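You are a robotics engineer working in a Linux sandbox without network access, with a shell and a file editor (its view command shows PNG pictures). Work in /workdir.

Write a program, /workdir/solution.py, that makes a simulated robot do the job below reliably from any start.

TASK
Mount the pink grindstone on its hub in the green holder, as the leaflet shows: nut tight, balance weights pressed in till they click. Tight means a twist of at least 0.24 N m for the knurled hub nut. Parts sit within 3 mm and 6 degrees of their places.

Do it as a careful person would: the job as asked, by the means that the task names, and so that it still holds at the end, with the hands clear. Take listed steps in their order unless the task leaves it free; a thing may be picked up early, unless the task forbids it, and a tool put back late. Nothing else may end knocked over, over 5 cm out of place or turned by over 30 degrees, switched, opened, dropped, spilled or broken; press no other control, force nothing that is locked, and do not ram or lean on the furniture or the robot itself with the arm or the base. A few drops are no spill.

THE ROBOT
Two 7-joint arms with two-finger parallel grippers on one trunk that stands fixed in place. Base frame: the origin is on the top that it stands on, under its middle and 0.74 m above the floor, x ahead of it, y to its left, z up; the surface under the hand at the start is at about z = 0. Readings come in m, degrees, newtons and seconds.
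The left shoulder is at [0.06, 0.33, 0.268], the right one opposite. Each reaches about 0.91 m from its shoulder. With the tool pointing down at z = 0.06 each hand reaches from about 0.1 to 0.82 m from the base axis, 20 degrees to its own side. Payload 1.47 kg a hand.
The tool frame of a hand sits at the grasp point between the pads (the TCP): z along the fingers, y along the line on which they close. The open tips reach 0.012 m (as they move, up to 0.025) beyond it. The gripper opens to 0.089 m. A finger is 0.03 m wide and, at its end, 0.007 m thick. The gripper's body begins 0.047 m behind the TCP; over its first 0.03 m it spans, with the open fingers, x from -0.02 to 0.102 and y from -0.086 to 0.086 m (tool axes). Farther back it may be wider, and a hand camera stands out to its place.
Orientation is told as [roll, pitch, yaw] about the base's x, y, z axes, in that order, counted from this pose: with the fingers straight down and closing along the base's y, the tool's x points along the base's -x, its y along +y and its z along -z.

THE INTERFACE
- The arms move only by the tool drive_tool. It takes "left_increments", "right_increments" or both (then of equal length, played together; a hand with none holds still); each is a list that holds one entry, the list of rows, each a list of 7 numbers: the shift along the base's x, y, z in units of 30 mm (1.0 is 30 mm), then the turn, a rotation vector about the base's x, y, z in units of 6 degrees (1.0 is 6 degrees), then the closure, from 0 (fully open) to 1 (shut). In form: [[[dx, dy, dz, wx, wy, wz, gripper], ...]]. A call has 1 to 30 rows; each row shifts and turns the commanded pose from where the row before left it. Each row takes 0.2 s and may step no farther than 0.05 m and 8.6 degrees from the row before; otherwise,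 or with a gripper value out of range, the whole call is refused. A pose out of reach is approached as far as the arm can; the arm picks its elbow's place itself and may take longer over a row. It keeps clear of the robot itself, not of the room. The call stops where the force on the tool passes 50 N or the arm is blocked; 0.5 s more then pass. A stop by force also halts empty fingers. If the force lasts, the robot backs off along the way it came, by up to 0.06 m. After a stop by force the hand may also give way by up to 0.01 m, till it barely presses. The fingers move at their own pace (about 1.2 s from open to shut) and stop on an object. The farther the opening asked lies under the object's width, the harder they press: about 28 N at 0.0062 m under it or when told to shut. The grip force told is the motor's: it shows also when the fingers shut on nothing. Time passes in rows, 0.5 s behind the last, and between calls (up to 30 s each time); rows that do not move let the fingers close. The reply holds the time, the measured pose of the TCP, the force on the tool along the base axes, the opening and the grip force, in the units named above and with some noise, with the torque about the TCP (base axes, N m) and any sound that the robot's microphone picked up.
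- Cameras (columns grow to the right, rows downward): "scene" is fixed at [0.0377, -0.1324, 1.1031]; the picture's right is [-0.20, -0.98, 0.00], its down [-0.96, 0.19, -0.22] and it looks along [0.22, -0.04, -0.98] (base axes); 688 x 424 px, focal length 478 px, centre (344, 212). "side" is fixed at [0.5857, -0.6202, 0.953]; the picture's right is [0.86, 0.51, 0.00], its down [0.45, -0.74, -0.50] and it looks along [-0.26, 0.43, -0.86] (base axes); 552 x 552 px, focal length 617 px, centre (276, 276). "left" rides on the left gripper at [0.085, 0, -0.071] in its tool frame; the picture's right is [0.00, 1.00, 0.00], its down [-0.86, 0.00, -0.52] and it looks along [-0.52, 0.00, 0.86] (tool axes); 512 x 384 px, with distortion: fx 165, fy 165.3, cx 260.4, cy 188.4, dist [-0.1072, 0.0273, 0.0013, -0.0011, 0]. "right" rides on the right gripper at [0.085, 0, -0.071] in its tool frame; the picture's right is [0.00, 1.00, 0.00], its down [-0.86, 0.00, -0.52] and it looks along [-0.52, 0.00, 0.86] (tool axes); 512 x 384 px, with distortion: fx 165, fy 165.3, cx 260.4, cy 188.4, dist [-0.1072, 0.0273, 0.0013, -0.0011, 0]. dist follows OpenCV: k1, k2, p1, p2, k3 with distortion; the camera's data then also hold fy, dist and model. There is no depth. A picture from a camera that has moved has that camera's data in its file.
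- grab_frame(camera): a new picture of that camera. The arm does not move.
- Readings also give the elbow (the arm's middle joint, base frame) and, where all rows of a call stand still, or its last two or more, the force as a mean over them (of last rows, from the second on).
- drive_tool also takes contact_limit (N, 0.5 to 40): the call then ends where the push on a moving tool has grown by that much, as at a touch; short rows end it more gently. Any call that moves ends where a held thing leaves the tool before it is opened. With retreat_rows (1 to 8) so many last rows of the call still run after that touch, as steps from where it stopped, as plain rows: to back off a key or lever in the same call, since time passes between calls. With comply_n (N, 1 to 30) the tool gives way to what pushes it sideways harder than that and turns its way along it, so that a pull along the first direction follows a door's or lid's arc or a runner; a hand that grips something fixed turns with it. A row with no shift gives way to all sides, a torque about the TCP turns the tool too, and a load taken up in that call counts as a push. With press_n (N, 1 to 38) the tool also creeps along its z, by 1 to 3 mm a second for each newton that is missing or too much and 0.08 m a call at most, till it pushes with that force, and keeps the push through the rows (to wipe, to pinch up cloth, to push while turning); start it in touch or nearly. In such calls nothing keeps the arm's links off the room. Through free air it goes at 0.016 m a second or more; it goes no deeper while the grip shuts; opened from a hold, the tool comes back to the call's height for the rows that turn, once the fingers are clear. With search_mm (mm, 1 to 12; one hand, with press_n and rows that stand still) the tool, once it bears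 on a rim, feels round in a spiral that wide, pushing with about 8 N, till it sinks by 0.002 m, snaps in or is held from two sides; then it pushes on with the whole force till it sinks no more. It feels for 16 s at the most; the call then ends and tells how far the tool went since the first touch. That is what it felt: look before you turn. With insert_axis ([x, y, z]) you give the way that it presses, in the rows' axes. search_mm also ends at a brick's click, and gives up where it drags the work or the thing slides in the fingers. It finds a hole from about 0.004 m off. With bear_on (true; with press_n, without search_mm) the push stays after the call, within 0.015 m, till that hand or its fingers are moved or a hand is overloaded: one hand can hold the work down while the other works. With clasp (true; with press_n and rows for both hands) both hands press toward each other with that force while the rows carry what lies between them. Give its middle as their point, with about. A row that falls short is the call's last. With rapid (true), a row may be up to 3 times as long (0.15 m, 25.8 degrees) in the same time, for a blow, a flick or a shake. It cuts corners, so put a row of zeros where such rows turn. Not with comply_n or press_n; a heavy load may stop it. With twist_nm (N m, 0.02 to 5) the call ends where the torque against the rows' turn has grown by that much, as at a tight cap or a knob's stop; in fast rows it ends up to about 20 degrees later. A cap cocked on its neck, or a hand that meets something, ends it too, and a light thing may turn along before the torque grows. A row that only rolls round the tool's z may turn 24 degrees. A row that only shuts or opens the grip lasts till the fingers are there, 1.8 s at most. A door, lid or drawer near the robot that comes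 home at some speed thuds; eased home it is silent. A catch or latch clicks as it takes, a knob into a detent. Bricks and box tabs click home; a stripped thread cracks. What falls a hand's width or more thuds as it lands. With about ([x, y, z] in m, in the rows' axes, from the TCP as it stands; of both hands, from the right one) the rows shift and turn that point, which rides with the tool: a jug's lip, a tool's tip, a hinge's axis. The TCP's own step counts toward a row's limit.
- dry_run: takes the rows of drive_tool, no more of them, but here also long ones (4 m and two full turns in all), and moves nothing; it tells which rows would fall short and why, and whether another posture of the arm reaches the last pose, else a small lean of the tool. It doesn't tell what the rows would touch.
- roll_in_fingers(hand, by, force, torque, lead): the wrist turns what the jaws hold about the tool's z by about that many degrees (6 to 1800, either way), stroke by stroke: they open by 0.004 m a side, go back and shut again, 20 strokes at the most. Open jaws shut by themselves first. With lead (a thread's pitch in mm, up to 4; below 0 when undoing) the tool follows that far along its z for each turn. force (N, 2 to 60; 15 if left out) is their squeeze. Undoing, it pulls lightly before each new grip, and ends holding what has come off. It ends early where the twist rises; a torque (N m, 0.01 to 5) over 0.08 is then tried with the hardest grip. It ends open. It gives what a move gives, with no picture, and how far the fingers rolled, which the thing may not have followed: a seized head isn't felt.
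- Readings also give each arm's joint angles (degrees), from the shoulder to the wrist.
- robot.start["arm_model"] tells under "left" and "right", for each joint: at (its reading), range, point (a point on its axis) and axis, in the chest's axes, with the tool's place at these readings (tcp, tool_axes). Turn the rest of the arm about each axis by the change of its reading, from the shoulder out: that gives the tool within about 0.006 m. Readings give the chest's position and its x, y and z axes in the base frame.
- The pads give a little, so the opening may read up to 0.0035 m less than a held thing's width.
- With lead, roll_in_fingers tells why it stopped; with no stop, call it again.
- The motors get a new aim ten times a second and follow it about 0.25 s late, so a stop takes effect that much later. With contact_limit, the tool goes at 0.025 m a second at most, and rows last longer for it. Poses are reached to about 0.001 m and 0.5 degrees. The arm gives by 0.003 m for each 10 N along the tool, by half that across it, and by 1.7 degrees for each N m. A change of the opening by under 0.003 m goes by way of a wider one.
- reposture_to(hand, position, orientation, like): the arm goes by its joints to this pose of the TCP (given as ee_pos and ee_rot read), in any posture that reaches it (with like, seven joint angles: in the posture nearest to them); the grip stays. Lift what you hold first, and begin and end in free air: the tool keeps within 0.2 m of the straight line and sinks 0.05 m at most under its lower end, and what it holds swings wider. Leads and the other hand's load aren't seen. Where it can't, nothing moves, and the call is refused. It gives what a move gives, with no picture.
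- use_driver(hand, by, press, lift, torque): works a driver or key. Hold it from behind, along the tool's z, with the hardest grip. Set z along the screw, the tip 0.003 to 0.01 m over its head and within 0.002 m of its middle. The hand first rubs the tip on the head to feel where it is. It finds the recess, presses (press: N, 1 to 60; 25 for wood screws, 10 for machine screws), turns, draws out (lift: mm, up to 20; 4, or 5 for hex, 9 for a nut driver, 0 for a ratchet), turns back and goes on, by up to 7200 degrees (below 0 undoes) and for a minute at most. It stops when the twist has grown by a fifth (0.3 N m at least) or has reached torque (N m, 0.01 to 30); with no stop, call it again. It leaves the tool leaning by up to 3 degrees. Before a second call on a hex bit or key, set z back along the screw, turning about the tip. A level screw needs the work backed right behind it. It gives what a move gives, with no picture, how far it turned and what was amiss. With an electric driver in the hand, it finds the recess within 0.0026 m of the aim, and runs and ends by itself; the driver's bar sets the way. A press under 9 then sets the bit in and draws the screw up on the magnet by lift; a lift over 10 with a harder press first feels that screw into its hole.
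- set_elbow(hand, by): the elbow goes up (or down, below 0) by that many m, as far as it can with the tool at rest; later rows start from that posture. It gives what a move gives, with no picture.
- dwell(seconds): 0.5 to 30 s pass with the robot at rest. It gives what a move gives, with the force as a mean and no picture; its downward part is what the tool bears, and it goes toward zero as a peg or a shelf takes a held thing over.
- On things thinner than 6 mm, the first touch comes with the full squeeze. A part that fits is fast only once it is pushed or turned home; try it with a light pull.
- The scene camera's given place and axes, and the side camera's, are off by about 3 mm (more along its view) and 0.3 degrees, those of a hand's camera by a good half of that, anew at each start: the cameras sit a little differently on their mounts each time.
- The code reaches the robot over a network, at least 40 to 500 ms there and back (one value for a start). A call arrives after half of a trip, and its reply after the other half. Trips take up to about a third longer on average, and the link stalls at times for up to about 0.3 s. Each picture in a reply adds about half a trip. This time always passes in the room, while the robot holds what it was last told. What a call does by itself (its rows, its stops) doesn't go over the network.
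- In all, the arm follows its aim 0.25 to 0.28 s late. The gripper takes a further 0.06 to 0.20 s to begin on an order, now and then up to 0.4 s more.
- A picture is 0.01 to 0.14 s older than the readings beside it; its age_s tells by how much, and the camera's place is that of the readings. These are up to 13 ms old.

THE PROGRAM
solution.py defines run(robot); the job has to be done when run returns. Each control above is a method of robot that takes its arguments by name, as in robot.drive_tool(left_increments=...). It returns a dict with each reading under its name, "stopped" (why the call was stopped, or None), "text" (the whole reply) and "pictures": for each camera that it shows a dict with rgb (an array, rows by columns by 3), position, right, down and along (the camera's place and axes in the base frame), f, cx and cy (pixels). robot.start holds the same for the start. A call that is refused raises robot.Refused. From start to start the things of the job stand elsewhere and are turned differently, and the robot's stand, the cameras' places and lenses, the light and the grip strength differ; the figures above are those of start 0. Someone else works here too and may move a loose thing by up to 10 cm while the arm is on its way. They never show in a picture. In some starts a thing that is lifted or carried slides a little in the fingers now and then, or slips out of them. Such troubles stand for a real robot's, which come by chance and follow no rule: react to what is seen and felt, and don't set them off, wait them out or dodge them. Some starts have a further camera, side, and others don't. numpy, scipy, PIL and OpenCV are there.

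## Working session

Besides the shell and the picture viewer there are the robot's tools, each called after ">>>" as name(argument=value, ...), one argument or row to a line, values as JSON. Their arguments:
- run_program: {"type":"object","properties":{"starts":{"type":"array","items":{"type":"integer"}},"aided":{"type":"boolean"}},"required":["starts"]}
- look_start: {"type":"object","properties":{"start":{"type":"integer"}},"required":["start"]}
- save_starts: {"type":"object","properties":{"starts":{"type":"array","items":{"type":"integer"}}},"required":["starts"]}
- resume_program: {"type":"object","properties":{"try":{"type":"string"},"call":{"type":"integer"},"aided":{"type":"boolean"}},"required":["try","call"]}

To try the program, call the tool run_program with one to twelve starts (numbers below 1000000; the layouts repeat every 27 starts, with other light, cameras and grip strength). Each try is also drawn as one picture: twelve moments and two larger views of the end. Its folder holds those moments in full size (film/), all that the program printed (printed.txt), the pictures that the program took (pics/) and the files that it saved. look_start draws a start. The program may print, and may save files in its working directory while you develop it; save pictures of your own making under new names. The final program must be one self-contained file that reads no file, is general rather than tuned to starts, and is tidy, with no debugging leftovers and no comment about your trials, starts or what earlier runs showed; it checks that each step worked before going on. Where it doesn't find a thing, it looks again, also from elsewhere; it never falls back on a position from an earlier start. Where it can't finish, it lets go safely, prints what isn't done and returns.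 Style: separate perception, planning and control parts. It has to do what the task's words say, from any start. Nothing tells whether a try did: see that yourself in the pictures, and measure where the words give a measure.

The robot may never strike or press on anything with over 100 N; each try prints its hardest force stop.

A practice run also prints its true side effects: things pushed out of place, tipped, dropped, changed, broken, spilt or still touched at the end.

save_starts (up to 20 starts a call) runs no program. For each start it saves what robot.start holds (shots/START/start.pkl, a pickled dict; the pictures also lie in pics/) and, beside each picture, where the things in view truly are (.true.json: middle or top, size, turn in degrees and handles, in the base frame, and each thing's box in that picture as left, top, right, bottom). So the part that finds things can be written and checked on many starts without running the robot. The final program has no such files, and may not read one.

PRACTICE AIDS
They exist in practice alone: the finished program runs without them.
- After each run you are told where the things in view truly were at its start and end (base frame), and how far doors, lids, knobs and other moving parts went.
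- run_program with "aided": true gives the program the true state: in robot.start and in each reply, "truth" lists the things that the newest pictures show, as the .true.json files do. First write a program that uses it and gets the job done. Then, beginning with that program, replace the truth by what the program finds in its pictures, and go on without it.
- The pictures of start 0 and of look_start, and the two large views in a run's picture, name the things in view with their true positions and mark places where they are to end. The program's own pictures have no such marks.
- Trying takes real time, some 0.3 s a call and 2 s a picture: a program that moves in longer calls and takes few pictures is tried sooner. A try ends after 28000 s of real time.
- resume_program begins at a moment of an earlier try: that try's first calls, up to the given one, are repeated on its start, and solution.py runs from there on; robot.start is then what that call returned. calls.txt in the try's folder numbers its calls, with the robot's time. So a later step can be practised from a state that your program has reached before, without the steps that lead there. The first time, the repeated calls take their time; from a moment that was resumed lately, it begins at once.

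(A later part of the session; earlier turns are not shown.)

>>> run_program(
  starts=[224,225,226,230,241,1001,2002,3003,4004,5005,6006,7007],
)

```text
start 224: the program ran to its end; ended at 778 s after 402 calls; force stops 0; side effects: none; picture: runs/056_start224/film.png
truly, at the start (base frame, m): wheel hub middle [0.359, 0.399, 0.035], turned 25.0 degrees; blue card blotter middle [0.262, 0.235, 0.021], turned -108.0 degrees; pink grindstone middle [0.323, -0.284, 0.038], turned -88.0 degrees; blue card blotter middle [0.233, 0.144, 0.021], turned -108.0 degrees; outer flange middle [0.169, 0.038, 0.006], turned 19.0 degrees; knurled hub nut middle [0.182, -0.184, 0.01], turned -146.0 degrees; brass balance weight middle [0.178, -0.117, 0.012], turned 119.0 degrees; brass balance weight middle [0.339, -0.174, 0.012], turned 121.0 degrees; brass balance weight middle [0.43, -0.298, 0.012], turned 166.0 degrees; wheel rest middle [0.323, -0.284, 0.019], turned -88.0 degrees; weight block middle [0.255, -0.31, 0.007], turned -90.0 degrees; leaflet middle [0.644, -0.066, 0.133], turned -98.0 degrees; blotter board middle [0.248, 0.19, 0.013], turned -108.0 degrees; black crate middle [0.67, -0.485, 0.052], turned -87.0 degrees
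truly, at the end (base frame, m): wheel hub middle [0.33, -0.075, 0.066], turned -1.0 degrees; blue card blotter middle [0.329, -0.075, 0.056], turned 177.0 degrees; pink grindstone middle [0.33, -0.075, 0.065], turned -86.0 degrees; blue card blotter middle [0.33, -0.075, 0.073], turned -138.0 degrees; outer flange middle [0.33, -0.075, 0.08], turned 3.0 degrees; knurled hub nut middle [0.33, -0.075, 0.095], turned -132.0 degrees; brass balance weight middle [0.348, -0.063, 0.091], turned 139.0 degrees; brass balance weight middle [0.331, -0.097, 0.091], turned 125.0 degrees; brass balance weight middle [0.31, -0.065, 0.091], turned -84.0 degrees; weight block middle [0.255, -0.31, 0.007], turned -90.0 degrees; wheel rest middle [0.323, -0.284, 0.019], turned -88.0 degrees; blotter board middle [0.248, 0.19, 0.013], turned -108.0 degrees
Done: hub into the holder.
Done: first blotter on.
Done: stone on.
Done: second blotter on.
Done: outer flange on.
Done: nut on the stud.
Done: nut tight.
Done: first weight in.
Done: second weight in.
Done: third weight in.

start 225: the program ran to its end; ended at 912 s after 439 calls; force stops 0; side effects: none; picture: runs/056_start225/film.png
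truly, at the start (base frame, m): wheel hub middle [0.294, -0.062, 0.035], turned -104.0 degrees; blue card blotter middle [0.144, 0.092, 0.021], turned -31.0 degrees; pink grindstone middle [0.525, -0.268, 0.038], turned -62.0 degrees; blue card blotter middle [0.226, 0.042, 0.021], turned -31.0 degrees; outer flange middle [0.207, -0.186, 0.006], turned -121.0 degrees; knurled hub nut middle [0.594, -0.334, 0.01], turned -158.0 degrees; brass balance weight middle [0.285, -0.323, 0.012], turned -103.0 degrees; brass balance weight middle [0.274, -0.23, 0.012], turned -8.0 degrees; brass balance weight middle [0.437, -0.128, 0.012], turned 101.0 degrees; leaflet middle [0.534, 0.056, 0.133], turned -49.0 degrees; weight block middle [0.47, -0.393, 0.007], turned -45.0 degrees; blotter board middle [0.185, 0.067, 0.013], turned -31.0 degrees; wheel rest middle [0.525, -0.268, 0.019], turned -62.0 degrees
truly, at the end (base frame, m): wheel hub middle [0.357, -0.173, 0.066], turned -136.0 degrees; blue card blotter middle [0.357, -0.173, 0.056], turned -63.0 degrees; pink grindstone middle [0.357, -0.173, 0.065], turned -84.0 degrees; blue card blotter middle [0.357, -0.173, 0.073], turned -49.0 degrees; outer flange middle [0.358, -0.173, 0.08], turned -123.0 degrees; knurled hub nut middle [0.357, -0.173, 0.095], turned -115.0 degrees; brass balance weight middle [0.377, -0.163, 0.091], turned -106.0 degrees; brass balance weight middle [0.356, -0.195, 0.091], turned 167.0 degrees; brass balance weight middle [0.339, -0.161, 0.091], turned -141.0 degrees; blotter board middle [0.185, 0.067, 0.013], turned -31.0 degrees
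Done: hub into the holder.
Done: first blotter on.
Done: stone on.
Done: second blotter on.
Done: outer flange on.
Done: nut on the stud.
Done: nut tight.
Setback: the weight is no longer where it was seen.
Done: first weight in.
Done: second weight in.
Setback: the weight first had to be moved to where there is more room.
Done: third weight in.

start 226: the program ran to its end; ended at 792 s after 399 calls; force stops 0; side effects: none; picture: runs/056_start226/film.png
truly, at the start (base frame, m): wheel hub middle [0.203, 0.226, 0.035], turned -147.0 degrees; blue card blotter middle [0.433, 0.235, 0.021], turned -104.0 degrees; pink grindstone middle [0.369, -0.309, 0.038], turned -99.0 degrees; blue card blotter middle [0.41, 0.142, 0.021], turned -104.0 degrees; outer flange middle [0.279, 0.067, 0.006], turned -123.0 degrees; knurled hub nut middle [0.13, -0.104, 0.01], turned -11.0 degrees; brass balance weight middle [0.21, -0.262, 0.012], turned 159.0 degrees; brass balance weight middle [0.32, -0.198, 0.012], turned -134.0 degrees; brass balance weight middle [0.179, -0.137, 0.012], turned -69.0 degrees; leaflet middle [0.634, -0.068, 0.133], turned -94.0 degrees; blotter board middle [0.422, 0.189, 0.013], turned -104.0 degrees; wheel rest middle [0.369, -0.309, 0.019], turned -99.0 degrees; black crate middle [0.67, -0.485, 0.052], turned -87.0 degrees; weight block middle [0.255, -0.31, 0.007], turned -90.0 degrees
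truly, at the end (base frame, m): wheel hub middle [0.33, -0.075, 0.066], turned 178.0 degrees; blue card blotter middle [0.33, -0.075, 0.056], turned -78.0 degrees; pink grindstone middle [0.33, -0.075, 0.065], turned -95.0 degrees; blue card blotter middle [0.33, -0.075, 0.073], turned -77.0 degrees; outer flange middle [0.33, -0.075, 0.08], turned -155.0 degrees; knurled hub nut middle [0.33, -0.075, 0.095], turned -27.0 degrees; brass balance weight middle [0.321, -0.055, 0.091], turned 169.0 degrees; brass balance weight middle [0.318, -0.093, 0.091], turned -169.0 degrees; brass balance weight middle [0.352, -0.077, 0.091], turned -88.0 degrees; weight block middle [0.255, -0.31, 0.007], turned -90.0 degrees; blotter board middle [0.422, 0.189, 0.013], turned -104.0 degrees; wheel rest middle [0.37, -0.309, 0.019], turned -99.0 degrees
Done: hub into the holder.
Done: first blotter on.
Done: stone on.
Done: second blotter on.
Done: outer flange on.
Done: nut on the stud.
Done: nut tight.
Done: first weight in.
Done: second weight in.
Done: third weight in.

start 230: the program ran to its end; ended at 963 s after 454 calls; force stops 0; side effects: none; picture: runs/056_start230/film.png
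truly, at the start (base frame, m): wheel hub middle [0.267, -0.022, 0.035], turned 91.0 degrees; blue card blotter middle [0.116, 0.11, 0.021], turned -59.0 degrees; pink grindstone middle [0.518, -0.274, 0.038], turned -75.0 degrees; blue card blotter middle [0.166, 0.028, 0.021], turned -59.0 degrees; outer flange middle [0.185, -0.109, 0.006], turned -26.0 degrees; knurled hub nut middle [0.571, -0.436, 0.01], turned 3.0 degrees; brass balance weight middle [0.263, -0.289, 0.012], turned -107.0 degrees; brass balance weight middle [0.454, -0.148, 0.012], turned 46.0 degrees; brass balance weight middle [0.226, -0.33, 0.012], turned -105.0 degrees; wheel rest middle [0.518, -0.274, 0.019], turned -75.0 degrees; leaflet middle [0.491, 0.105, 0.133], turned -43.0 degrees; weight block middle [0.47, -0.392, 0.007], turned -45.0 degrees; black crate middle [0.887, -0.223, 0.052], turned -42.0 degrees; blotter board middle [0.141, 0.069, 0.013], turned -59.0 degrees
truly, at the end (base frame, m): wheel hub middle [0.357, -0.173, 0.066], turned 43.0 degrees; blue card blotter middle [0.357, -0.174, 0.056], turned -92.0 degrees; pink grindstone middle [0.357, -0.173, 0.065], turned -93.0 degrees; blue card blotter middle [0.357, -0.173, 0.073], turned -105.0 degrees; outer flange middle [0.357, -0.173, 0.08], turned -3.0 degrees; knurled hub nut middle [0.357, -0.173, 0.095], turned -4.0 degrees; brass balance weight middle [0.356, -0.195, 0.091], turned -139.0 degrees; brass balance weight middle [0.376, -0.163, 0.091], turned 60.0 degrees; brass balance weight middle [0.339, -0.161, 0.091], turned 3.0 degrees; blotter board middle [0.141, 0.069, 0.013], turned -59.0 degrees; leaflet middle [0.491, 0.105, 0.133], turned -43.0 degrees
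Setback: the hub slipped out of the left hand.
Setback: the hub slipped out of the right hand.
Done: hub into the holder.
Done: first blotter on.
Done: stone on.
Done: second blotter on.
Setback: the flange is no longer where it was seen.
Done: outer flange on.
Done: nut on the stud.
Done: nut tight.
Done: first weight in.
Done: second weight in.
Done: third weight in.

start 241: the program ran to its end; ended at 779 s after 417 calls; force stops 0; side effects: none; picture: runs/056_start241/film.png
truly, at the start (base frame, m): wheel hub middle [0.128, -0.24, 0.035], turned -138.0 degrees; blue card blotter middle [0.217, 0.064, 0.021], turned -45.0 degrees; pink grindstone middle [0.574, -0.3, 0.038], turned -41.0 degrees; blue card blotter middle [0.285, -0.004, 0.021], turned -45.0 degrees; outer flange middle [0.454, -0.082, 0.006], turned -6.0 degrees; knurled hub nut middle [0.312, -0.071, 0.01], turned -122.0 degrees; brass balance weight middle [0.334, -0.289, 0.012], turned -109.0 degrees; brass balance weight middle [0.361, -0.388, 0.012], turned 47.0 degrees; brass balance weight middle [0.31, -0.214, 0.012], turned -92.0 degrees; leaflet middle [0.511, 0.094, 0.133], turned -42.0 degrees; weight block middle [0.47, -0.392, 0.007], turned -45.0 degrees; wheel rest middle [0.574, -0.3, 0.019], turned -41.0 degrees; blotter board middle [0.251, 0.03, 0.013], turned -45.0 degrees
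truly, at the end (base frame, m): wheel hub middle [0.357, -0.173, 0.066], turned 133.0 degrees; blue card blotter middle [0.357, -0.173, 0.073], turned -62.0 degrees; pink grindstone middle [0.357, -0.174, 0.065], turned -70.0 degrees; blue card blotter middle [0.357, -0.174, 0.056], turned -91.0 degrees; outer flange middle [0.357, -0.173, 0.08], turned -8.0 degrees; knurled hub nut middle [0.357, -0.173, 0.095], turned -138.0 degrees; brass balance weight middle [0.354, -0.195, 0.091], turned -104.0 degrees; brass balance weight middle [0.34, -0.16, 0.091], turned 157.0 degrees; brass balance weight middle [0.377, -0.165, 0.091], turned -12.0 degrees; blotter board middle [0.251, 0.03, 0.013], turned -45.0 degrees; leaflet middle [0.511, 0.094, 0.133], turned -42.0 degrees; weight block middle [0.47, -0.392, 0.007], turned -45.0 degrees
Done: hub into the holder.
Done: first blotter on.
Done: stone on.
Done: second blotter on.
Done: outer flange on.
Done: nut on the stud.
Done: nut tight.
Done: first weight in.
Done: second weight in.
Done: third weight in.

start 1001: the program ran to its end; ended at 775 s after 451 calls; force stops 0; side effects: none; picture: runs/056_start1001/film.png
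truly, at the start (base frame, m): wheel hub middle [0.421, -0.044, 0.035], turned -145.0 degrees; blue card blotter middle [0.293, 0.267, 0.021], turned -61.0 degrees; pink grindstone middle [0.362, -0.323, 0.038], turned -106.0 degrees; blue card blotter middle [0.339, 0.183, 0.021], turned -61.0 degrees; outer flange middle [0.188, 0.202, 0.006], turned 58.0 degrees; knurled hub nut middle [0.304, 0.074, 0.01], turned 124.0 degrees; brass balance weight middle [0.219, -0.182, 0.012], turned 92.0 degrees; brass balance weight middle [0.31, -0.182, 0.012], turned -170.0 degrees; brass balance weight middle [0.239, -0.095, 0.012], turned 129.0 degrees; wheel rest middle [0.362, -0.323, 0.019], turned -106.0 degrees; leaflet middle [0.634, -0.065, 0.133], turned -84.0 degrees; weight block middle [0.255, -0.31, 0.007], turned -90.0 degrees; black crate middle [0.67, -0.485, 0.052], turned -87.0 degrees; blotter board middle [0.316, 0.225, 0.013], turned -61.0 degrees
truly, at the end (base frame, m): wheel hub middle [0.33, -0.075, 0.066], turned -92.0 degrees; blue card blotter middle [0.33, -0.075, 0.056], turned -51.0 degrees; pink grindstone middle [0.33, -0.075, 0.065], turned -103.0 degrees; blue card blotter middle [0.33, -0.075, 0.073], turned -52.0 degrees; outer flange middle [0.33, -0.075, 0.08], turned 52.0 degrees; knurled hub nut middle [0.33, -0.075, 0.095], turned 78.0 degrees; brass balance weight middle [0.333, -0.054, 0.091], turned 129.0 degrees; brass balance weight middle [0.347, -0.089, 0.091], turned -103.0 degrees; brass balance weight middle [0.309, -0.083, 0.091], turned 136.0 degrees; blotter board middle [0.316, 0.225, 0.013], turned -61.0 degrees; weight block middle [0.255, -0.31, 0.007], turned -90.0 degrees; wheel rest middle [0.362, -0.323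, 0.019], turned -107.0 degrees
Done: hub into the holder.
Done: first blotter on.
Done: stone on.
Done: second blotter on.
Setback: the flange slipped out of the right hand.
Setback: the flange is no longer where it was seen.
Done: outer flange on.
Done: nut on the stud.
Done: nut tight.
Done: first weight in.
Done: second weight in.
Done: third weight in.

start 2002: the program ran to its end; ended at 908 s after 446 calls; force stops 0; side effects: none; picture: runs/056_start2002/film.png
truly, at the start (base frame, m): wheel hub middle [0.247, 0.367, 0.035], turned 60.0 degrees; blue card blotter middle [0.408, 0.318, 0.021], turned -87.0 degrees; pink grindstone middle [0.335, -0.221, 0.038], turned -74.0 degrees; blue card blotter middle [0.413, 0.222, 0.021], turned -87.0 degrees; outer flange middle [0.183, 0.08, 0.006], turned 33.0 degrees; knurled hub nut middle [0.315, 0.043, 0.01], turned -157.0 degrees; brass balance weight middle [0.2, -0.411, 0.012], turned 138.0 degrees; brass balance weight middle [0.405, -0.37, 0.012], turned 67.0 degrees; brass balance weight middle [0.105, -0.225, 0.012], turned -14.0 degrees; leaflet middle [0.631, -0.075, 0.133], turned -98.0 degrees; weight block middle [0.255, -0.31, 0.007], turned -90.0 degrees; wheel rest middle [0.335, -0.221, 0.019], turned -74.0 degrees; blotter board middle [0.41, 0.27, 0.013], turned -87.0 degrees; black crate middle [0.67, -0.485, 0.052], turned -87.0 degrees
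truly, at the end (base frame, m): wheel hub middle [0.33, -0.075, 0.066], turned -2.0 degrees; blue card blotter middle [0.329, -0.075, 0.073], turned -136.0 degrees; pink grindstone middle [0.33, -0.075, 0.065], turned -74.0 degrees; blue card blotter middle [0.33, -0.075, 0.056], turned -150.0 degrees; outer flange middle [0.33, -0.075, 0.08], turned 17.0 degrees; knurled hub nut middle [0.33, -0.075, 0.095], turned 176.0 degrees; brass balance weight middle [0.345, -0.059, 0.091], turned -144.0 degrees; brass balance weight middle [0.309, -0.07, 0.091], turned 93.0 degrees; brass balance weight middle [0.336, -0.096, 0.091], turned -100.0 degrees; blotter board middle [0.41, 0.27, 0.013], turned -87.0 degrees; wheel rest middle [0.335, -0.221, 0.019], turned -73.0 degrees; weight block middle [0.255, -0.31, 0.007], turned -90.0 degrees
Done: hub into the holder.
Done: first blotter on.
Done: stone on.
Done: second blotter on.
Done: outer flange on.
Done: nut on the stud.
Done: nut tight.
Setback: the weight slipped out of the right hand.
Done: first weight in.
Done: second weight in.
Setback: the weight first had to be moved to where there is more room.
Done: third weight in.

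start 3003: the program ran to its end; ended at 730 s after 396 calls; force stops 0; side effects: none; picture: runs/056_start3003/film.png
truly, at the start (base frame, m): wheel hub middle [0.443, -0.076, 0.035], turned 82.0 degrees; blue card blotter middle [0.289, 0.267, 0.021], turned -123.0 degrees; pink grindstone middle [0.406, -0.228, 0.038], turned -92.0 degrees; blue card blotter middle [0.237, 0.187, 0.021], turned -123.0 degrees; outer flange middle [0.381, 0.051, 0.006], turned 39.0 degrees; knurled hub nut middle [0.221, -0.203, 0.01], turned 10.0 degrees; brass balance weight middle [0.153, -0.167, 0.012], turned 49.0 degrees; brass balance weight middle [0.304, -0.345, 0.012], turned -87.0 degrees; brass balance weight middle [0.191, -0.088, 0.012], turned 72.0 degrees; leaflet middle [0.64, -0.025, 0.133], turned -92.0 degrees; wheel rest middle [0.406, -0.228, 0.019], turned -92.0 degrees; weight block middle [0.255, -0.31, 0.007], turned -90.0 degrees; black crate middle [0.67, -0.485, 0.052], turned -87.0 degrees
truly, at the end (base frame, m): wheel hub middle [0.33, -0.075, 0.066], turned 88.0 degrees; blue card blotter middle [0.33, -0.075, 0.056], turned -167.0 degrees; pink grindstone middle [0.33, -0.075, 0.065], turned -84.0 degrees; blue card blotter middle [0.33, -0.075, 0.073], turned -156.0 degrees; outer flange middle [0.33, -0.075, 0.08], turned 6.0 degrees; knurled hub nut middle [0.33, -0.075, 0.095], turned -18.0 degrees; brass balance weight middle [0.332, -0.097, 0.091], turned -20.0 degrees; brass balance weight middle [0.347, -0.063, 0.091], turned -50.0 degrees; brass balance weight middle [0.31, -0.067, 0.091], turned 34.0 degrees; blotter board middle [0.263, 0.227, 0.013], turned -123.0 degrees; weight block middle [0.255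, -0.31, 0.007], turned -90.0 degrees; wheel rest middle [0.406, -0.228, 0.019], turned -92.0 degrees
Done: hub into the holder.
Done: first blotter on.
Done: stone on.
Done: second blotter on.
Done: outer flange on.
Setback: the nut is no longer where it was seen.
Done: nut on the stud.
Done: nut tight.
Done: first weight in.
Done: second weight in.
Done: third weight in.

start 4004: the program ran to its end; ended at 4907 s after 2656 calls; force stops 0; side effects: none; picture: runs/056_start4004/film.png
truly, at the start (base frame, m): wheel hub middle [0.359, 0.399, 0.035], turned 25.0 degrees; blue card blotter middle [0.262, 0.235, 0.021], turned -108.0 degrees; pink grindstone middle [0.323, -0.284, 0.038], turned -88.0 degrees; blue card blotter middle [0.233, 0.144, 0.021], turned -108.0 degrees; outer flange middle [0.169, 0.038, 0.006], turned 19.0 degrees; knurled hub nut middle [0.182, -0.184, 0.01], turned -146.0 degrees; brass balance weight middle [0.178, -0.117, 0.012], turned 119.0 degrees; brass balance weight middle [0.339, -0.174, 0.012], turned 121.0 degrees; brass balance weight middle [0.43, -0.298, 0.012], turned 166.0 degrees; wheel rest middle [0.323, -0.284, 0.019], turned -88.0 degrees; leaflet middle [0.644, -0.066, 0.133], turned -98.0 degrees; weight block middle [0.255, -0.31, 0.007], turned -90.0 degrees; blotter board middle [0.248, 0.19, 0.013], turned -108.0 degrees
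truly, at the end (base frame, m): wheel hub middle [0.33, -0.075, 0.066], turned -89.0 degrees; blue card blotter middle [0.33, -0.076, 0.056], turned -136.0 degrees; pink grindstone middle [0.33, -0.076, 0.065], turned -88.0 degrees; blue card blotter middle [0.33, -0.076, 0.073], turned -132.0 degrees; outer flange middle [0.329, -0.075, 0.08], turned 3.0 degrees; knurled hub nut middle [0.33, -0.075, 0.095], turned -147.0 degrees; brass balance weight middle [0.348, -0.063, 0.091], turned 138.0 degrees; brass balance weight middle [0.273, -0.227, 0.006], turned 127.0 degrees; brass balance weight middle [0.31, -0.065, 0.091], turned -84.0 degrees; blotter board middle [0.248, 0.19, 0.013], turned -108.0 degrees; weight block middle [0.255, -0.31, 0.007], turned -90.0 degrees; wheel rest middle [0.324, -0.284, 0.019], turned -89.0 degrees
Done: hub into the holder.
Done: first blotter on.
Done: stone on.
Done: second blotter on.
Done: outer flange on.
Setback: a weight nearby did not show where it was seen.
Done: nut on the stud.
Done: nut tight.
Done: first weight in.
Done: second weight in.
Setback: no hand could take up the weight at [ 0.273 -0.227  0.006].
Setback: no hand could take up the weight at [ 0.273 -0.227  0.006].
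Setback: no hand could take up the weight at [ 0.273 -0.227  0.006].
Setback: no hand could take up the weight at [ 0.273 -0.227  0.006].
Setback: no hand could take up the weight at [ 0.273 -0.227  0.006].
Setback: no hand could take up the weight at [ 0.273 -0.227  0.006].
Setback: no hand could take up the weight at [ 0.273 -0.227  0.006].
Setback: no hand could take up the weight at [ 0.273 -0.227  0.006].
Setback: no hand could take up the weight at [ 0.273 -0.227  0.006].
Setback: no hand could take up the weight at [ 0.273 -0.227  0.006].
Setback: no hand could take up the weight at [ 0.273 -0.227  0.006].
Setback: no hand could take up the weight at [ 0.273 -0.227  0.006].
Stopped: 12 attempts have failed. Not done: third weight in.

start 5005: the program ran to its end; ended at 860 s after 378 calls; force stops 0; side effects: none; picture: runs/056_start5005/film.png
truly, at the start (base frame, m): wheel hub middle [0.203, 0.226, 0.035], turned -147.0 degrees; blue card blotter middle [0.433, 0.235, 0.021], turned -104.0 degrees; pink grindstone middle [0.369, -0.309, 0.038], turned -99.0 degrees; blue card blotter middle [0.41, 0.142, 0.021], turned -104.0 degrees; outer flange middle [0.279, 0.067, 0.006], turned -123.0 degrees; knurled hub nut middle [0.13, -0.104, 0.01], turned -11.0 degrees; brass balance weight middle [0.21, -0.262, 0.012], turned 159.0 degrees; brass balance weight middle [0.32, -0.198, 0.012], turned -134.0 degrees; brass balance weight middle [0.179, -0.137, 0.012], turned -69.0 degrees; leaflet middle [0.634, -0.068, 0.133], turned -94.0 degrees; blotter board middle [0.422, 0.189, 0.013], turned -104.0 degrees; wheel rest middle [0.369, -0.309, 0.019], turned -99.0 degrees; weight block middle [0.255, -0.31, 0.007], turned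 -90.0 degrees
truly, at the end (base frame, m): wheel hub middle [0.33, -0.075, 0.066], turned 179.0 degrees; blue card blotter middle [0.33, -0.075, 0.056], turned -46.0 degrees; pink grindstone middle [0.33, -0.075, 0.065], turned -95.0 degrees; blue card blotter middle [0.33, -0.074, 0.073], turned -136.0 degrees; outer flange middle [0.33, -0.075, 0.08], turned -156.0 degrees; knurled hub nut middle [0.33, -0.075, 0.095], turned 6.0 degrees; brass balance weight middle [0.321, -0.055, 0.091], turned 167.0 degrees; brass balance weight middle [0.317, -0.093, 0.091], turned -170.0 degrees; brass balance weight middle [0.352, -0.077, 0.091], turned -90.0 degrees; weight block middle [0.255, -0.31, 0.007], turned -90.0 degrees; wheel rest middle [0.37, -0.309, 0.019], turned -99.0 degrees
Done: hub into the holder.
Done: first blotter on.
Done: stone on.
Done: second blotter on.
Done: outer flange on.
Setback: the nut is no longer where it was seen.
Done: nut on the stud.
Done: nut tight.
Done: first weight in.
Done: second weight in.
Done: third weight in.

start 6006: the program ran to its end; ended at 903 s after 408 calls; force stops 0; side effects: none; picture: runs/056_start6006/film.png
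truly, at the start (base frame, m): wheel hub middle [0.067, -0.199, 0.035], turned 93.0 degrees; blue card blotter middle [0.183, 0.001, 0.021], turned -29.0 degrees; pink grindstone middle [0.487, -0.297, 0.038], turned -61.0 degrees; blue card blotter middle [0.267, -0.046, 0.021], turned -29.0 degrees; outer flange middle [0.118, -0.091, 0.006], turned -81.0 degrees; knurled hub nut middle [0.288, -0.336, 0.01], turned -94.0 degrees; brass balance weight middle [0.452, -0.068, 0.012], turned -43.0 degrees; brass balance weight middle [0.483, -0.103, 0.012], turned -165.0 degrees; brass balance weight middle [0.435, -0.519, 0.012], turned 161.0 degrees; wheel rest middle [0.487, -0.297, 0.019], turned -61.0 degrees; leaflet middle [0.518, 0.079, 0.133], turned -41.0 degrees; weight block middle [0.47, -0.392, 0.007], turned -45.0 degrees; black crate middle [0.887, -0.223, 0.052], turned -42.0 degrees; blotter board middle [0.225, -0.022, 0.013], turned -29.0 degrees
truly, at the end (base frame, m): wheel hub middle [0.357, -0.173, 0.066], turned 43.0 degrees; blue card blotter middle [0.357, -0.174, 0.073], turned -62.0 degrees; pink grindstone middle [0.357, -0.173, 0.065], turned -62.0 degrees; blue card blotter middle [0.357, -0.173, 0.056], turned -15.0 degrees; outer flange middle [0.357, -0.174, 0.08], turned -21.0 degrees; knurled hub nut middle [0.357, -0.173, 0.095], turned -75.0 degrees; brass balance weight middle [0.35, -0.194, 0.091], turned 130.0 degrees; brass balance weight middle [0.379, -0.17, 0.091], turned -156.0 degrees; brass balance weight middle [0.344, -0.157, 0.091], turned -85.0 degrees; blotter board middle [0.225, -0.022, 0.013], turned -29.0 degrees; weight block middle [0.47, -0.392, 0.007], turned -45.0 degrees; wheel rest middle [0.489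, -0.298, 0.019], turned -61.0 degrees; leaflet middle [0.518, 0.079, 0.133], turned -41.0 degrees
Done: hub into the holder.
Done: first blotter on.
Done: stone on.
Done: second blotter on.
Done: outer flange on.
Done: nut on the stud.
Done: nut tight.
Done: first weight in.
Done: second weight in.
Done: third weight in.

start 7007: the program ran to its end; ended at 853 s after 461 calls; force stops 0; side effects: none; picture: runs/056_start7007/film.png
truly, at the start (base frame, m): wheel hub middle [0.267, -0.022, 0.035], turned 91.0 degrees; blue card blotter middle [0.116, 0.11, 0.021], turned -59.0 degrees; pink grindstone middle [0.518, -0.274, 0.038], turned -75.0 degrees; blue card blotter middle [0.166, 0.028, 0.021], turned -59.0 degrees; outer flange middle [0.185, -0.109, 0.006], turned -26.0 degrees; knurled hub nut middle [0.571, -0.436, 0.01], turned 3.0 degrees; brass balance weight middle [0.263, -0.289, 0.012], turned -107.0 degrees; brass balance weight middle [0.454, -0.148, 0.012], turned 46.0 degrees; brass balance weight middle [0.226, -0.33, 0.012], turned -105.0 degrees; leaflet middle [0.491, 0.105, 0.133], turned -43.0 degrees; wheel rest middle [0.518, -0.274, 0.019], turned -75.0 degrees; weight block middle [0.47, -0.392, 0.007], turned -45.0 degrees; black crate middle [0.887, -0.223, 0.052], turned -42.0 degrees; blotter board middle [0.141, 0.069, 0.013], turned -59.0 degrees
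truly, at the end (base frame, m): wheel hub middle [0.357, -0.173, 0.066], turned 133.0 degrees; blue card blotter middle [0.357, -0.174, 0.056], turned -108.0 degrees; pink grindstone middle [0.357, -0.173, 0.065], turned -87.0 degrees; blue card blotter middle [0.357, -0.173, 0.073], turned -77.0 degrees; outer flange middle [0.357, -0.174, 0.08], turned -48.0 degrees; knurled hub nut middle [0.357, -0.173, 0.095], turned 57.0 degrees; brass balance weight middle [0.341, -0.188, 0.091], turned -21.0 degrees; brass balance weight middle [0.378, -0.18, 0.091], turned 13.0 degrees; brass balance weight middle [0.353, -0.152, 0.091], turned -50.0 degrees; blotter board middle [0.141, 0.069, 0.013], turned -59.0 degrees; leaflet middle [0.491, 0.105, 0.133], turned -43.0 degrees; weight block middle [0.47, -0.392, 0.007], turned -45.0 degrees; wheel rest middle [0.518, -0.273, 0.019], turned -75.0 degrees
Done: hub into the holder.
Done: first blotter on.
Done: stone on.
Done: second blotter on.
Done: outer flange on.
Done: nut on the stud.
Done: nut tight.
Done: first weight in.
Done: second weight in.
Setback: the weight slipped out of the right hand.
Setback: the weight first had to be moved to where there is more room.
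Setback: the weight first had to be moved to where there is more room.
Done: third weight in.
```

```bash
cd /workdir; sed -n 395,640p runs/056_start4004/calls.txt | awk '{printf "%s:%s ", $1, substr($4,1,3)} END{print ""}'; ls runs/056_start4004/pics | grep png | sed -n 70,125p | tr '\n' ' '
```

```text
395:dwe 396:gra 397:rep 398:dwe 399:gra 400:rep 401:dwe 402:gra 403:rep 404:rep 405:dwe 406:gra 407:dwe 408:gra 409:rep 410:rep 411:dwe 412:gra 413:rep 414:dwe 415:gra 416:rep 417:dwe 418:gra 419:rep 420:dwe 421:gra 422:rep 423:dwe 424:gra 425:rep 426:dwe 427:gra 428:rep 429:dwe 430:gra 431:rep 432:dwe 433:gra 434:rep 435:dwe 436:gra 437:rep 438:rep 439:dwe 440:gra 441:rep 442:dwe 443:gra 444:rep 445:dwe 446:gra 447:rep 448:dwe 449:gra 450:rep 451:dwe 452:gra 453:rep 454:dwe 455:gra 456:rep 457:dwe 458:gra 459:rep 460:dwe 461:gra 462:rep 463:dwe 464:gra 465:rep 466:rep 467:dwe 468:gra 469:rep 470:dwe 471:gra 472:rep 473:dwe 474:gra 475:rep 476:rep 477:rep 478:dwe 479:gra 480:rep 481:rep 482:rep 483:dri 484:dwe 485:gra 486:rep 487:dwe 488:gra 489:rep 490:rep 491:dwe 492:gra 493:rep 494:dwe 495:gra 496:rep 497:dwe 498:gra 499:rep 500:dwe 501:gra 502:rep 503:dwe 504:gra 505:rep 506:dwe 507:gra 508:rep 509:dwe 510:gra 511:rep 512:dwe 513:gra 514:rep 515:dwe 516:gra 517:rep 518:dwe 519:gra 520:rep 521:rep 522:dwe 523:gra 524:rep 525:dwe 526:gra 527:rep 528:dwe 529:gra 530:rep 531:dwe 532:gra 533:rep 534:dwe 535:gra 536:rep 537:dwe 538:gra 539:rep 540:rep 541:dwe 542:gra 543:rep 544:dwe 545:gra 546:rep 547:rep 548:dwe 549:gra 550:rep 551:dwe 552:gra 553:rep 554:dwe 555:gra 556:rep 557:dwe 558:gra 559:rep 560:rep 561:rep 562:dwe 563:gra 564:rep 565:dwe 566:gra 567:rep 568:dwe 569:gra 570:dri 571:dri 572:dri 573:dri 574:dri 575:rep 576:rep 577:dwe 578:gra 579:rep 580:rep 581:dwe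 582:gra 583:rep 584:dwe 585:gra 586:rep 587:dwe 588:gra 589:rep 590:dwe 591:gra 592:rep 593:dwe 594:gra 595:rep 596:dwe 597:gra 598:rep 599:dwe 600:gra 601:rep 602:dwe 603:gra 604:rep 605:dwe 606:gra 607:rep 608:rep 609:dwe 610:gra 611:dwe 612:gra 613:rep 614:rep 615:dwe 616:gra 617:rep 618:dwe 619:gra 620:rep 621:dwe 622:gra 623:rep 624:dwe 625:gra 626:rep 627:dwe 628:gra 629:rep 630:dwe 631:gra 632:rep 633:dwe 634:gra 635:rep 636:dwe 637:gra 638:rep 639:dwe 640:gra 
1151_right.png 1155_right.png 1158_right.png 1163_right.png 1171_right.png 1174_right.png 1178_left.png 117_right.png 1181_left.png 1184_left.png 1187_right.png 1190_right.png 1193_right.png 1196_left.png 1199_left.png 1202_left.png 1205_left.png 1209_right.png 1212_right.png 1215_right.png 1218_right.png 1221_right.png 1224_left.png 1229_right.png 122_right.png 1232_right.png 1236_left.png 1239_left.png 1242_left.png 1245_right.png 1250_left.png 1253_left.png 1257_left.png 1266_right.png 1270_left.png 1273_left.png 1276_left.png 1279_left.png 1283_left.png 1286_left.png 1289_right.png 1292_right.png 1295_right.png 1299_right.png 1301_scene.png 1305_right.png 1308_right.png 1311_right.png 1314_right.png 1317_right.png 1320_right.png 1323_left.png 1326_left.png 1329_left.png 132_right.png 1333_left.png 
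```

View /workdir/runs/056_start4004/film.png

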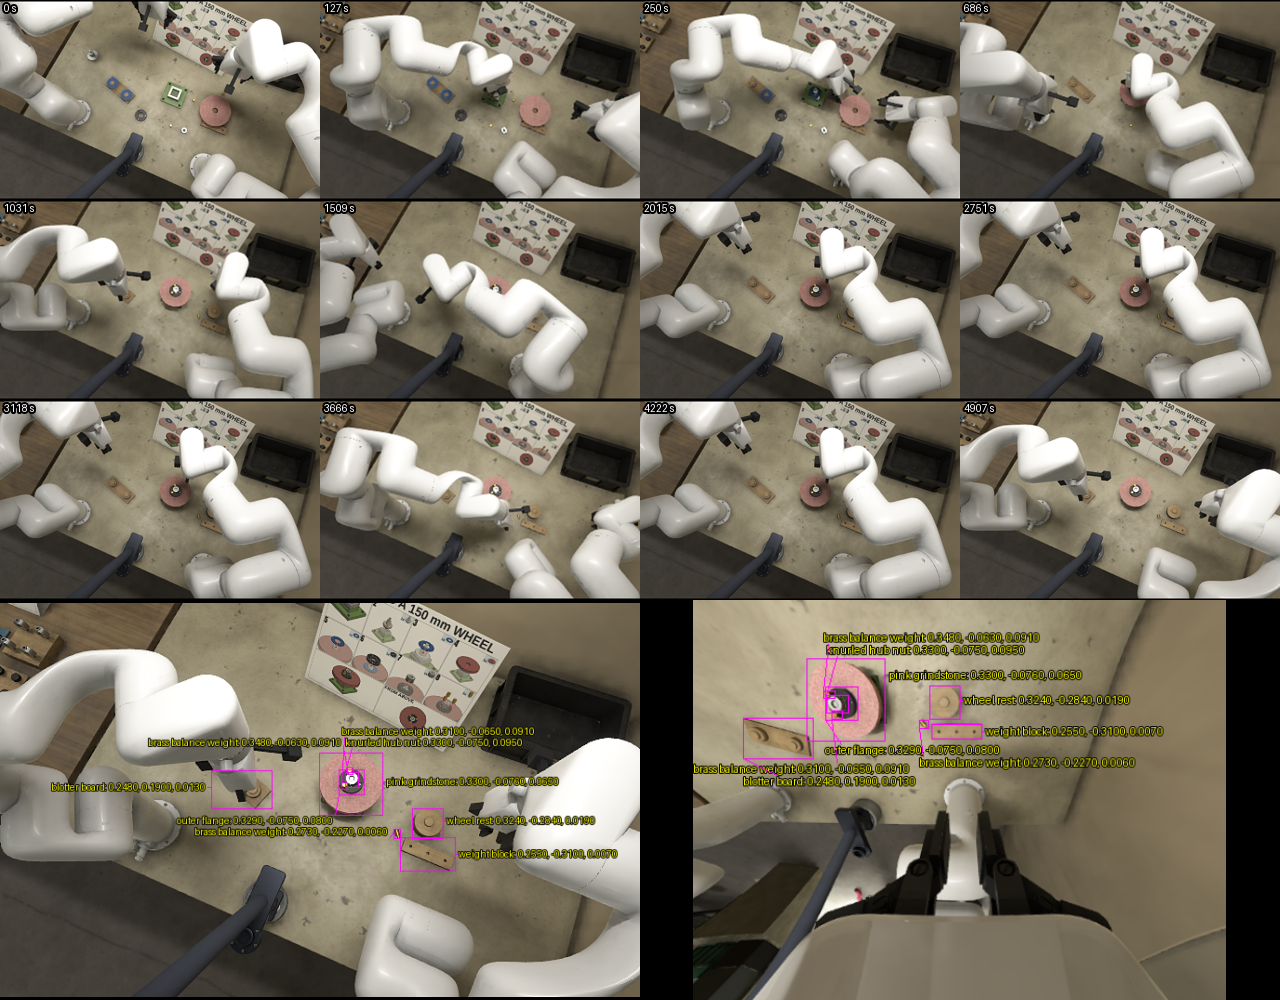

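```bash
cd /workdir && sed -n 330,396p runs/056_start4004/calls.txt | awk '{printf "%s:%s:%s ", $1, $2, substr($4,1,3)} END{print ""}'; sed -n 560,580p runs/056_start4004/calls.txt | tr '\n' ';'; ls runs/056_start4004/pics | grep -E "^(56[0-9]|57[0-9]|38[0-9]|39[0-9])_.*png" | tr '\n' ' '; cat runs/056_start4004/pics/569_*.json | head -c 700; cat w/off.py | head -60; cat src/p4_find.py | sed -n 60,163p
```

```text
330:774.6:dry 331:777.0:dri 332:778.5:dwe 333:778.9:gra 334:781.8:dri 335:783.4:dri 336:785.1:dri 337:787.1:dri 338:789.6:dri 339:791.7:rep 340:794.1:rep 341:794.6:dry 342:796.1:dwe 343:796.5:gra 344:799.2:dri 345:800.8:dri 346:802.3:dri 347:803.8:dwe 348:804.2:gra 349:806.4:dri 350:808.0:dri 351:809.5:dri 352:813.0:dri 353:814.6:dri 354:816.6:dri 355:818.3:dri 356:819.5:rep 357:821.0:dwe 358:821.5:gra 359:824.7:rep 360:826.1:dwe 361:826.6:gra 362:845.0:rep 363:849.0:rep 364:850.4:dwe 365:850.9:gra 366:852.7:dri 367:856.8:dri 368:861.8:dri 369:863.1:dri 370:864.8:dri 371:869.1:rep 372:871.1:rep 373:872.5:dwe 374:873.0:gra 375:875.3:rep 376:877.6:rep 377:879.1:dwe 378:879.5:gra 379:881.3:rep 380:882.8:dwe 381:883.2:gra 382:887.5:rep 383:888.9:dwe 384:889.4:gra 385:891.5:rep 386:893.0:dwe 387:893.4:gra 388:896.1:rep 389:897.6:dwe 390:898.0:gra 391:900.7:rep 392:902.1:dwe 393:902.6:gra 394:906.4:rep 395:907.8:dwe 396:908.3:gra 
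560 1181.6 s reposture_to;561 1183.8 s reposture_to;562 1185.3 s dwell;563 1185.7 s grab_frame;564 1188.4 s reposture_to;565 1189.9 s dwell;566 1190.4 s grab_frame;567 1212.0 s reposture_to;568 1213.4 s dwell;569 1213.9 s grab_frame;570 1215.8 s drive_tool;571 1219.9 s drive_tool;572 1225.1 s drive_tool;573 1226.5 s drive_tool;574 1228.2 s drive_tool;575 1232.5 s reposture_to;576 1234.5 s reposture_to;577 1236.0 s dwell;578 1236.4 s grab_frame;579 1238.8 s reposture_to;580 1241.1 s reposture_to;389_right.png 395_right.png 561_right.png 564_left.png 567_left.png 570_left.png 573_left.png 577_right.png import glob,pickle,json,sys,time
exec(''.join(open(f).read() for f in sorted(glob.glob('/workdir/src/p[0-9]*.py'))))
from mont import mont
np.set_printoptions(precision=3,suppress=True,linewidth=200)
LAY=pickle.load(open('/workdir/w/layouts.pkl','rb'))
KIND={'wheel hub':'hub','blue card blotter':'blotter','pink grindstone':'stone','outer flange':'flange','knurled hub nut':'nut','brass balance weight':'weight'}
def rpy(e): return Rotation.from_euler('xyz',e,degrees=True).as_matrix()@TOOL_DOWN
def mkview(c,p,S,ch,bc=None):
    links=np.vstack([MAST]+[ch[h].column for h in HANDS]+[ch[h].links(np.array(S[h+'_joint angles']))[0] for h in HANDS])
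    v=View(c,p,links,[(np.array(S[h+'_ee_pos']),rpy(S[h+'_ee_rot']),hand_boxes(S[h+'_gripper_width'],S[h+'_gripper_width'])) for h in HANDS],bc); v.rgb=p['rgb']; return v
def startviews(s):
    S=pickle.load(open(f'/workdir/shots/{s}/start.pkl','rb')); ch={h:Chain(S,h) for h in HANDS}
    return S,[mkview(c,p,S,ch) for c,p in S['pictures'].items()]
def truepart(t):
    k=KIND[t['name']];c=np.array(t['centre'])
    if t['tilt']>45:
        ax=heading(float(t['yaw'])-90);return Part(k,c-ax*SHAPES[k].height/2,ax)
    return Part(k,np.array([c[0],c[1],t['foot_top_z'][0]]))
def truebench(s):
    l=LAY[s];lf=[t for t in l['T'] if t['name']=='leaflet'][0]
    b=Bench(Place(np.array([*l['H'],0]),l['yaw']),Place(np.array([*lf['centre'][:2],0])-heading(lf['yaw']+90.)*0.0965,lf['yaw']+90),[np.zeros(3),np.array([.06,.33,0]),np.array([.06,-.33,0])])
    b.fixtures['crate']=Place(b.holder.to_base([0.338,-0.41,0]),l['yaw']+3)
    for t in l['T']:
        if t['name'] in KIND: b.parts.append(truepart(t))
        n=t['name'].split()[-1]
        if n in('block','board'): b.fixtures[n]=Place(np.array([*t['centre'][:2],0]),t['yaw'])
        if n=='rest': b.stands.append(spheres(np.array([*t['centre'][:2],0.025])+0.026*heading(YAWS),0.01))
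    return b
def yp(R): return round(float(wrap(azimuth(R[:,1])-90))),round(float(np.degrees(np.arctan2(R[2,0],-R[2,2]))))
def loadviews(d,err=True,ids=None):
    V=[]
    try: E=pickle.load(open(d+'/calib.pkl','rb'))
    except FileNotFoundError: E=None
    for f in sorted(glob.glob(d+'/v[0-9]*.pkl')):
        if ids is not None and int(f[-7:-4]) not in ids: continue
        r=pickle.load(open(f,'rb'));p=r['picture'];p['rgb']=cv2.imdecode(np.frombuffer(p['png'],np.uint8),1)
        v=View(r['camera'],p,r['links'],r['hands'],r['colour']);v.rgb=p['rgb'];v.truth=r['truth'];v.tag=r['tag'];v.id=int(f[-7:-4]);v.rec=r
        if err and E and v.camera in E['errors']: v.remount(E['errors'][v.camera])
        V.append(v)
    return V,E
import os
RUNS=[d for d in sorted(glob.glob('/workdir/runs/01[23]_*')) if os.path.exists(d+'/calib.pkl')]
def trueparts(V):
    P=[]
    for v in V:
        for t in v.truth or []:
            if t['name'] in KIND and all(level_gap(p.middle,np.array(t['centre']))>0.005 or p.kind!=KIND[t['name']] for p in P): P.append(truepart(t))
    return P
def crop(v,c,half=0.04,size=200,parts=(),pts=None):
    px=v.project(c[None])[0];r=half/v.pixel_size(c);k=size/(2*r)
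    M=np.array([[k,0,size/2-k*px[0]],[0,k,size/2-k*px[1]]])
    im=cv2.warpAffine(np.clip(v.rgb[...,::-1]*(130/v.bench_colour.mean()),0,255).astype(np.uint8),M,(size,size),flags=cv2.INTER_CUBIC)
    L=[outline(v,p)[0]@p.frame.T+p.foot for p in parts]+([] if pts is None else [pts])
    for P,col in zip(L,((0,255,0),(0,0,255),(255,255,0))*5):
        for q in v.project(P)@M[:,:2].T+M[:,2]:
            if 0<=q[0]<size-1 and 0<=q[1]<size-1: im[int(q[1]+.5),int(q[0]+.5)]=col
    return im
def label(im,t):
    for i,l in enumerate(t.split('\n')): cv2.putText(im,l,(2,11+12*i),0,0.38,(0,255,255),1)
    return im
def find_propped(bench, views, kind):
    """A part that leans on the holder or the stack, after a measure of how sure that is; if there is one."""
    origin = bench.holder.origin
    views = best_views(views, origin + COLLAR_TOP * UP)
    props = PROPPED_ON_STONE if bench.stack("stone") else PROPPED_IN_SOCKET if kind == "hub" else PROPPED_ON_PLATE
    poses = [pose.moved(np.eye(3), aside * heading(azimuth(pose.axis)))
             for height, lean, aside in props for pose in resting_poses(kind, origin + height * UP, lean)]
    part, support = fit_part(views, poses, np.eye(3), 0.01, LEVEL) if len(views) > 1 else (None, 0.0)
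    return [(support, part)] if support > 0.8 * SURE_SUPPORT[kind] else []


def find_parts(bench, chart, kind, allowed):
    """The parts of a kind that rest where that is allowed, each after a measure of how sure that is."""
    peaks, found = [], []
    for height, level in bench.levels(kind, chart.points):
        score = np.max([chart.match(name, lift=height) for name in (kind, "lying " + kind) if name in PATTERNS], axis=0)
        peaks += [(point + height * UP, value) for point, value in chart.peaks(np.where(allowed & level, score, -1))]
    for rank, (point, value) in enumerate(sorted(peaks, key=lambda peak: -peak[1])[:14]):
        enough = 1.2 * (SURE_SUPPORT if rank < COUNTS[kind] + 4 else LEAST_SUPPORT)[kind] + 0.05
        sure = [part for sureness, part in found if sureness > enough]
        if len(sure) >= bench.unmounted(kind):
            break
        if any(level_gap(part.middle, point) < part.shape.radius for part in sure):
            continue
        part, support = fit_resting(chart.views, [Part(kind, point)], 0.009)
        if support < SURE_SUPPORT[kind] or (kind == "blotter" and bench.surveyed):
            fallen, more = fit_fallen(chart.views, kind, point)
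            part, support = (fallen, more - 0.04) if more - 0.04 > support else (part, support)
        witnesses = 1 if support > SURE_SUPPORT[kind] else 2
        if support > LEAST_SUPPORT[kind] and share_in_sight(chart.views, part, witnesses) > 0.5:
            found.append((support + 0.3 * value, part))
    return found


def find_fixtures(bench, views):
    chart = Chart(views, *bench.bounds(), 0.003)
    allowed, any_yaw = bench.covers(chart.points, 0.06), np.arange(0.0, 180.0, 6.0)
    yaws = {"crate": bench.holder.yaw + np.array([0, 90]), "block": any_yaw, "board": any_yaw}
    found = {name: chart.best_place(name, yaws[name], allowed) for name in yaws}
    return {name: place for name, (place, score) in found.items() if score > 0.3}


def is_distinct(part, sureness, found, bench):
    """Whether a find is not merely something found already, mounted, fixed, or known to be of another kind."""
    rivals = [known for known in bench.loose() if known.kind != part.kind and sureness < SURE_SUPPORT[part.kind] + 0.1]
    fixed = [known for known in bench.stack() + bench.phantoms if known.kind == part.kind]
    within = bench.stack("flange") if part.kind == "weight" else []
    return (all(level_gap(part.middle, known.middle) > 0.011 for known in found)
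            and all(level_gap(part.middle, known.middle) > known.shape.radius + 0.003 for known in within)
            and all(level_gap(part.middle, known.middle) > max(1.5 * min(part.shape.radius, known.shape.radius), 0.025)
                    for known in rivals)
            and all(np.linalg.norm(part.middle - known.middle) > 0.009 for known in fixed))


def find_loose_parts(bench, views, low, high):
    """The parts that the views show within a rectangle, as many as are still to be mounted."""
    chart = Chart(views, low, high, 0.002)
    allowed, parts = bench.open_at(chart.points), []
    for kind in sorted(COUNTS, key=bench.misses, reverse=True):
        wanted = len(parts) + bench.unmounted(kind)
        found = find_parts(bench, chart, kind, allowed)
        if kind in ("hub", "blotter", "flange") and bench.surveyed and bench.misses(kind):
            found += find_propped(bench, views, kind)
        for sureness, part in sorted(found, key=lambda entry: -entry[0]):
            if len(parts) < wanted and bench.open_at(part.middle) and is_distinct(part, sureness, parts, bench):
                parts.append(part)
                allowed &= level_gap(chart.points, part.middle) > min(part.shape.radius + 0.004, 0.045)
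                for view in views if kind == "stone" else ():
                    view.screens = view.screens + [part]
    return parts


def fit_held(views, part, closing):
    """A part between fingers that close along the given line, after it may have slid down in them."""
    slides = [UP, 0.15 * closing]
    _, unmoved = fit_part(views, [part], 0.2 * np.array(slides), 0.004)
    slid, support = fit_part(views, [part.moved(np.eye(3), -0.006 * UP)], slides, 0.007)
    return (slid, support) if support > unmoved + 0.05 else (part, unmoved)


def fit_stacked(views, kind, origin, heights):
    """The pose of a part on or near the holder's axis: upright at one of the heights, or caught at a slant."""
    fits = [fit_part(views, [Part(kind, origin + height * UP) for height in heights], np.eye(3), 0.008, LEVEL)]
    if fits[0][1] < SURE_SUPPORT[kind]:
        caught = {"hub": COLLAR_TOP, "nut": STUD_TOP}.get(kind, SPIGOT_TOP) - 0.003
        slanted = [pose for height in (caught, caught - 0.008)
                   for pose in leaning(Part(kind, origin + height * UP), 10, 40 if kind == "blotter" else 30)]
        fits.append(fit_part(views, slanted, np.eye(3), 0.008, LEVEL))
    return max(fits, key=lambda fit: fit[1])


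def find_holes(views, flange):
    """The middles of the flange's three holes, and how clearly they show."""
    angles, around = np.arange(0.0, 120.0, 0.5), heading(np.arange(0.0, 360.0, 20.0))
    middles = flange.foot + flange.shape.height * UP + HOLE_CIRCLE * heading(angles[:, None] + [0, 120, 240])
    points = middles[:, :, None] + np.vstack([0.003 * around, 0.0038 * around])
    directions = np.broadcast_to(np.cross(UP, np.tile(around, (2, 1))), points.shape).reshape(-1, 3)
    points, total, count = points.reshape(-1, 3), 0.0, 1.0
    for view in views:
        seen = in_sight(view, points, "flange").reshape(len(angles), -1)
        total += (seen * edge_support(view, *edge_pixels(view, points, directions)).reshape(seen.shape)).sum(axis=1)
        count += seen.sum(axis=1)
    support = ndimage.gaussian_filter1d(total / count, 3, mode="wrap")
    return middles[support.argmax()], support.max() - np.median(support)cat: 'runs/056_start4004/pics/569_*.json': No such file or directory
```

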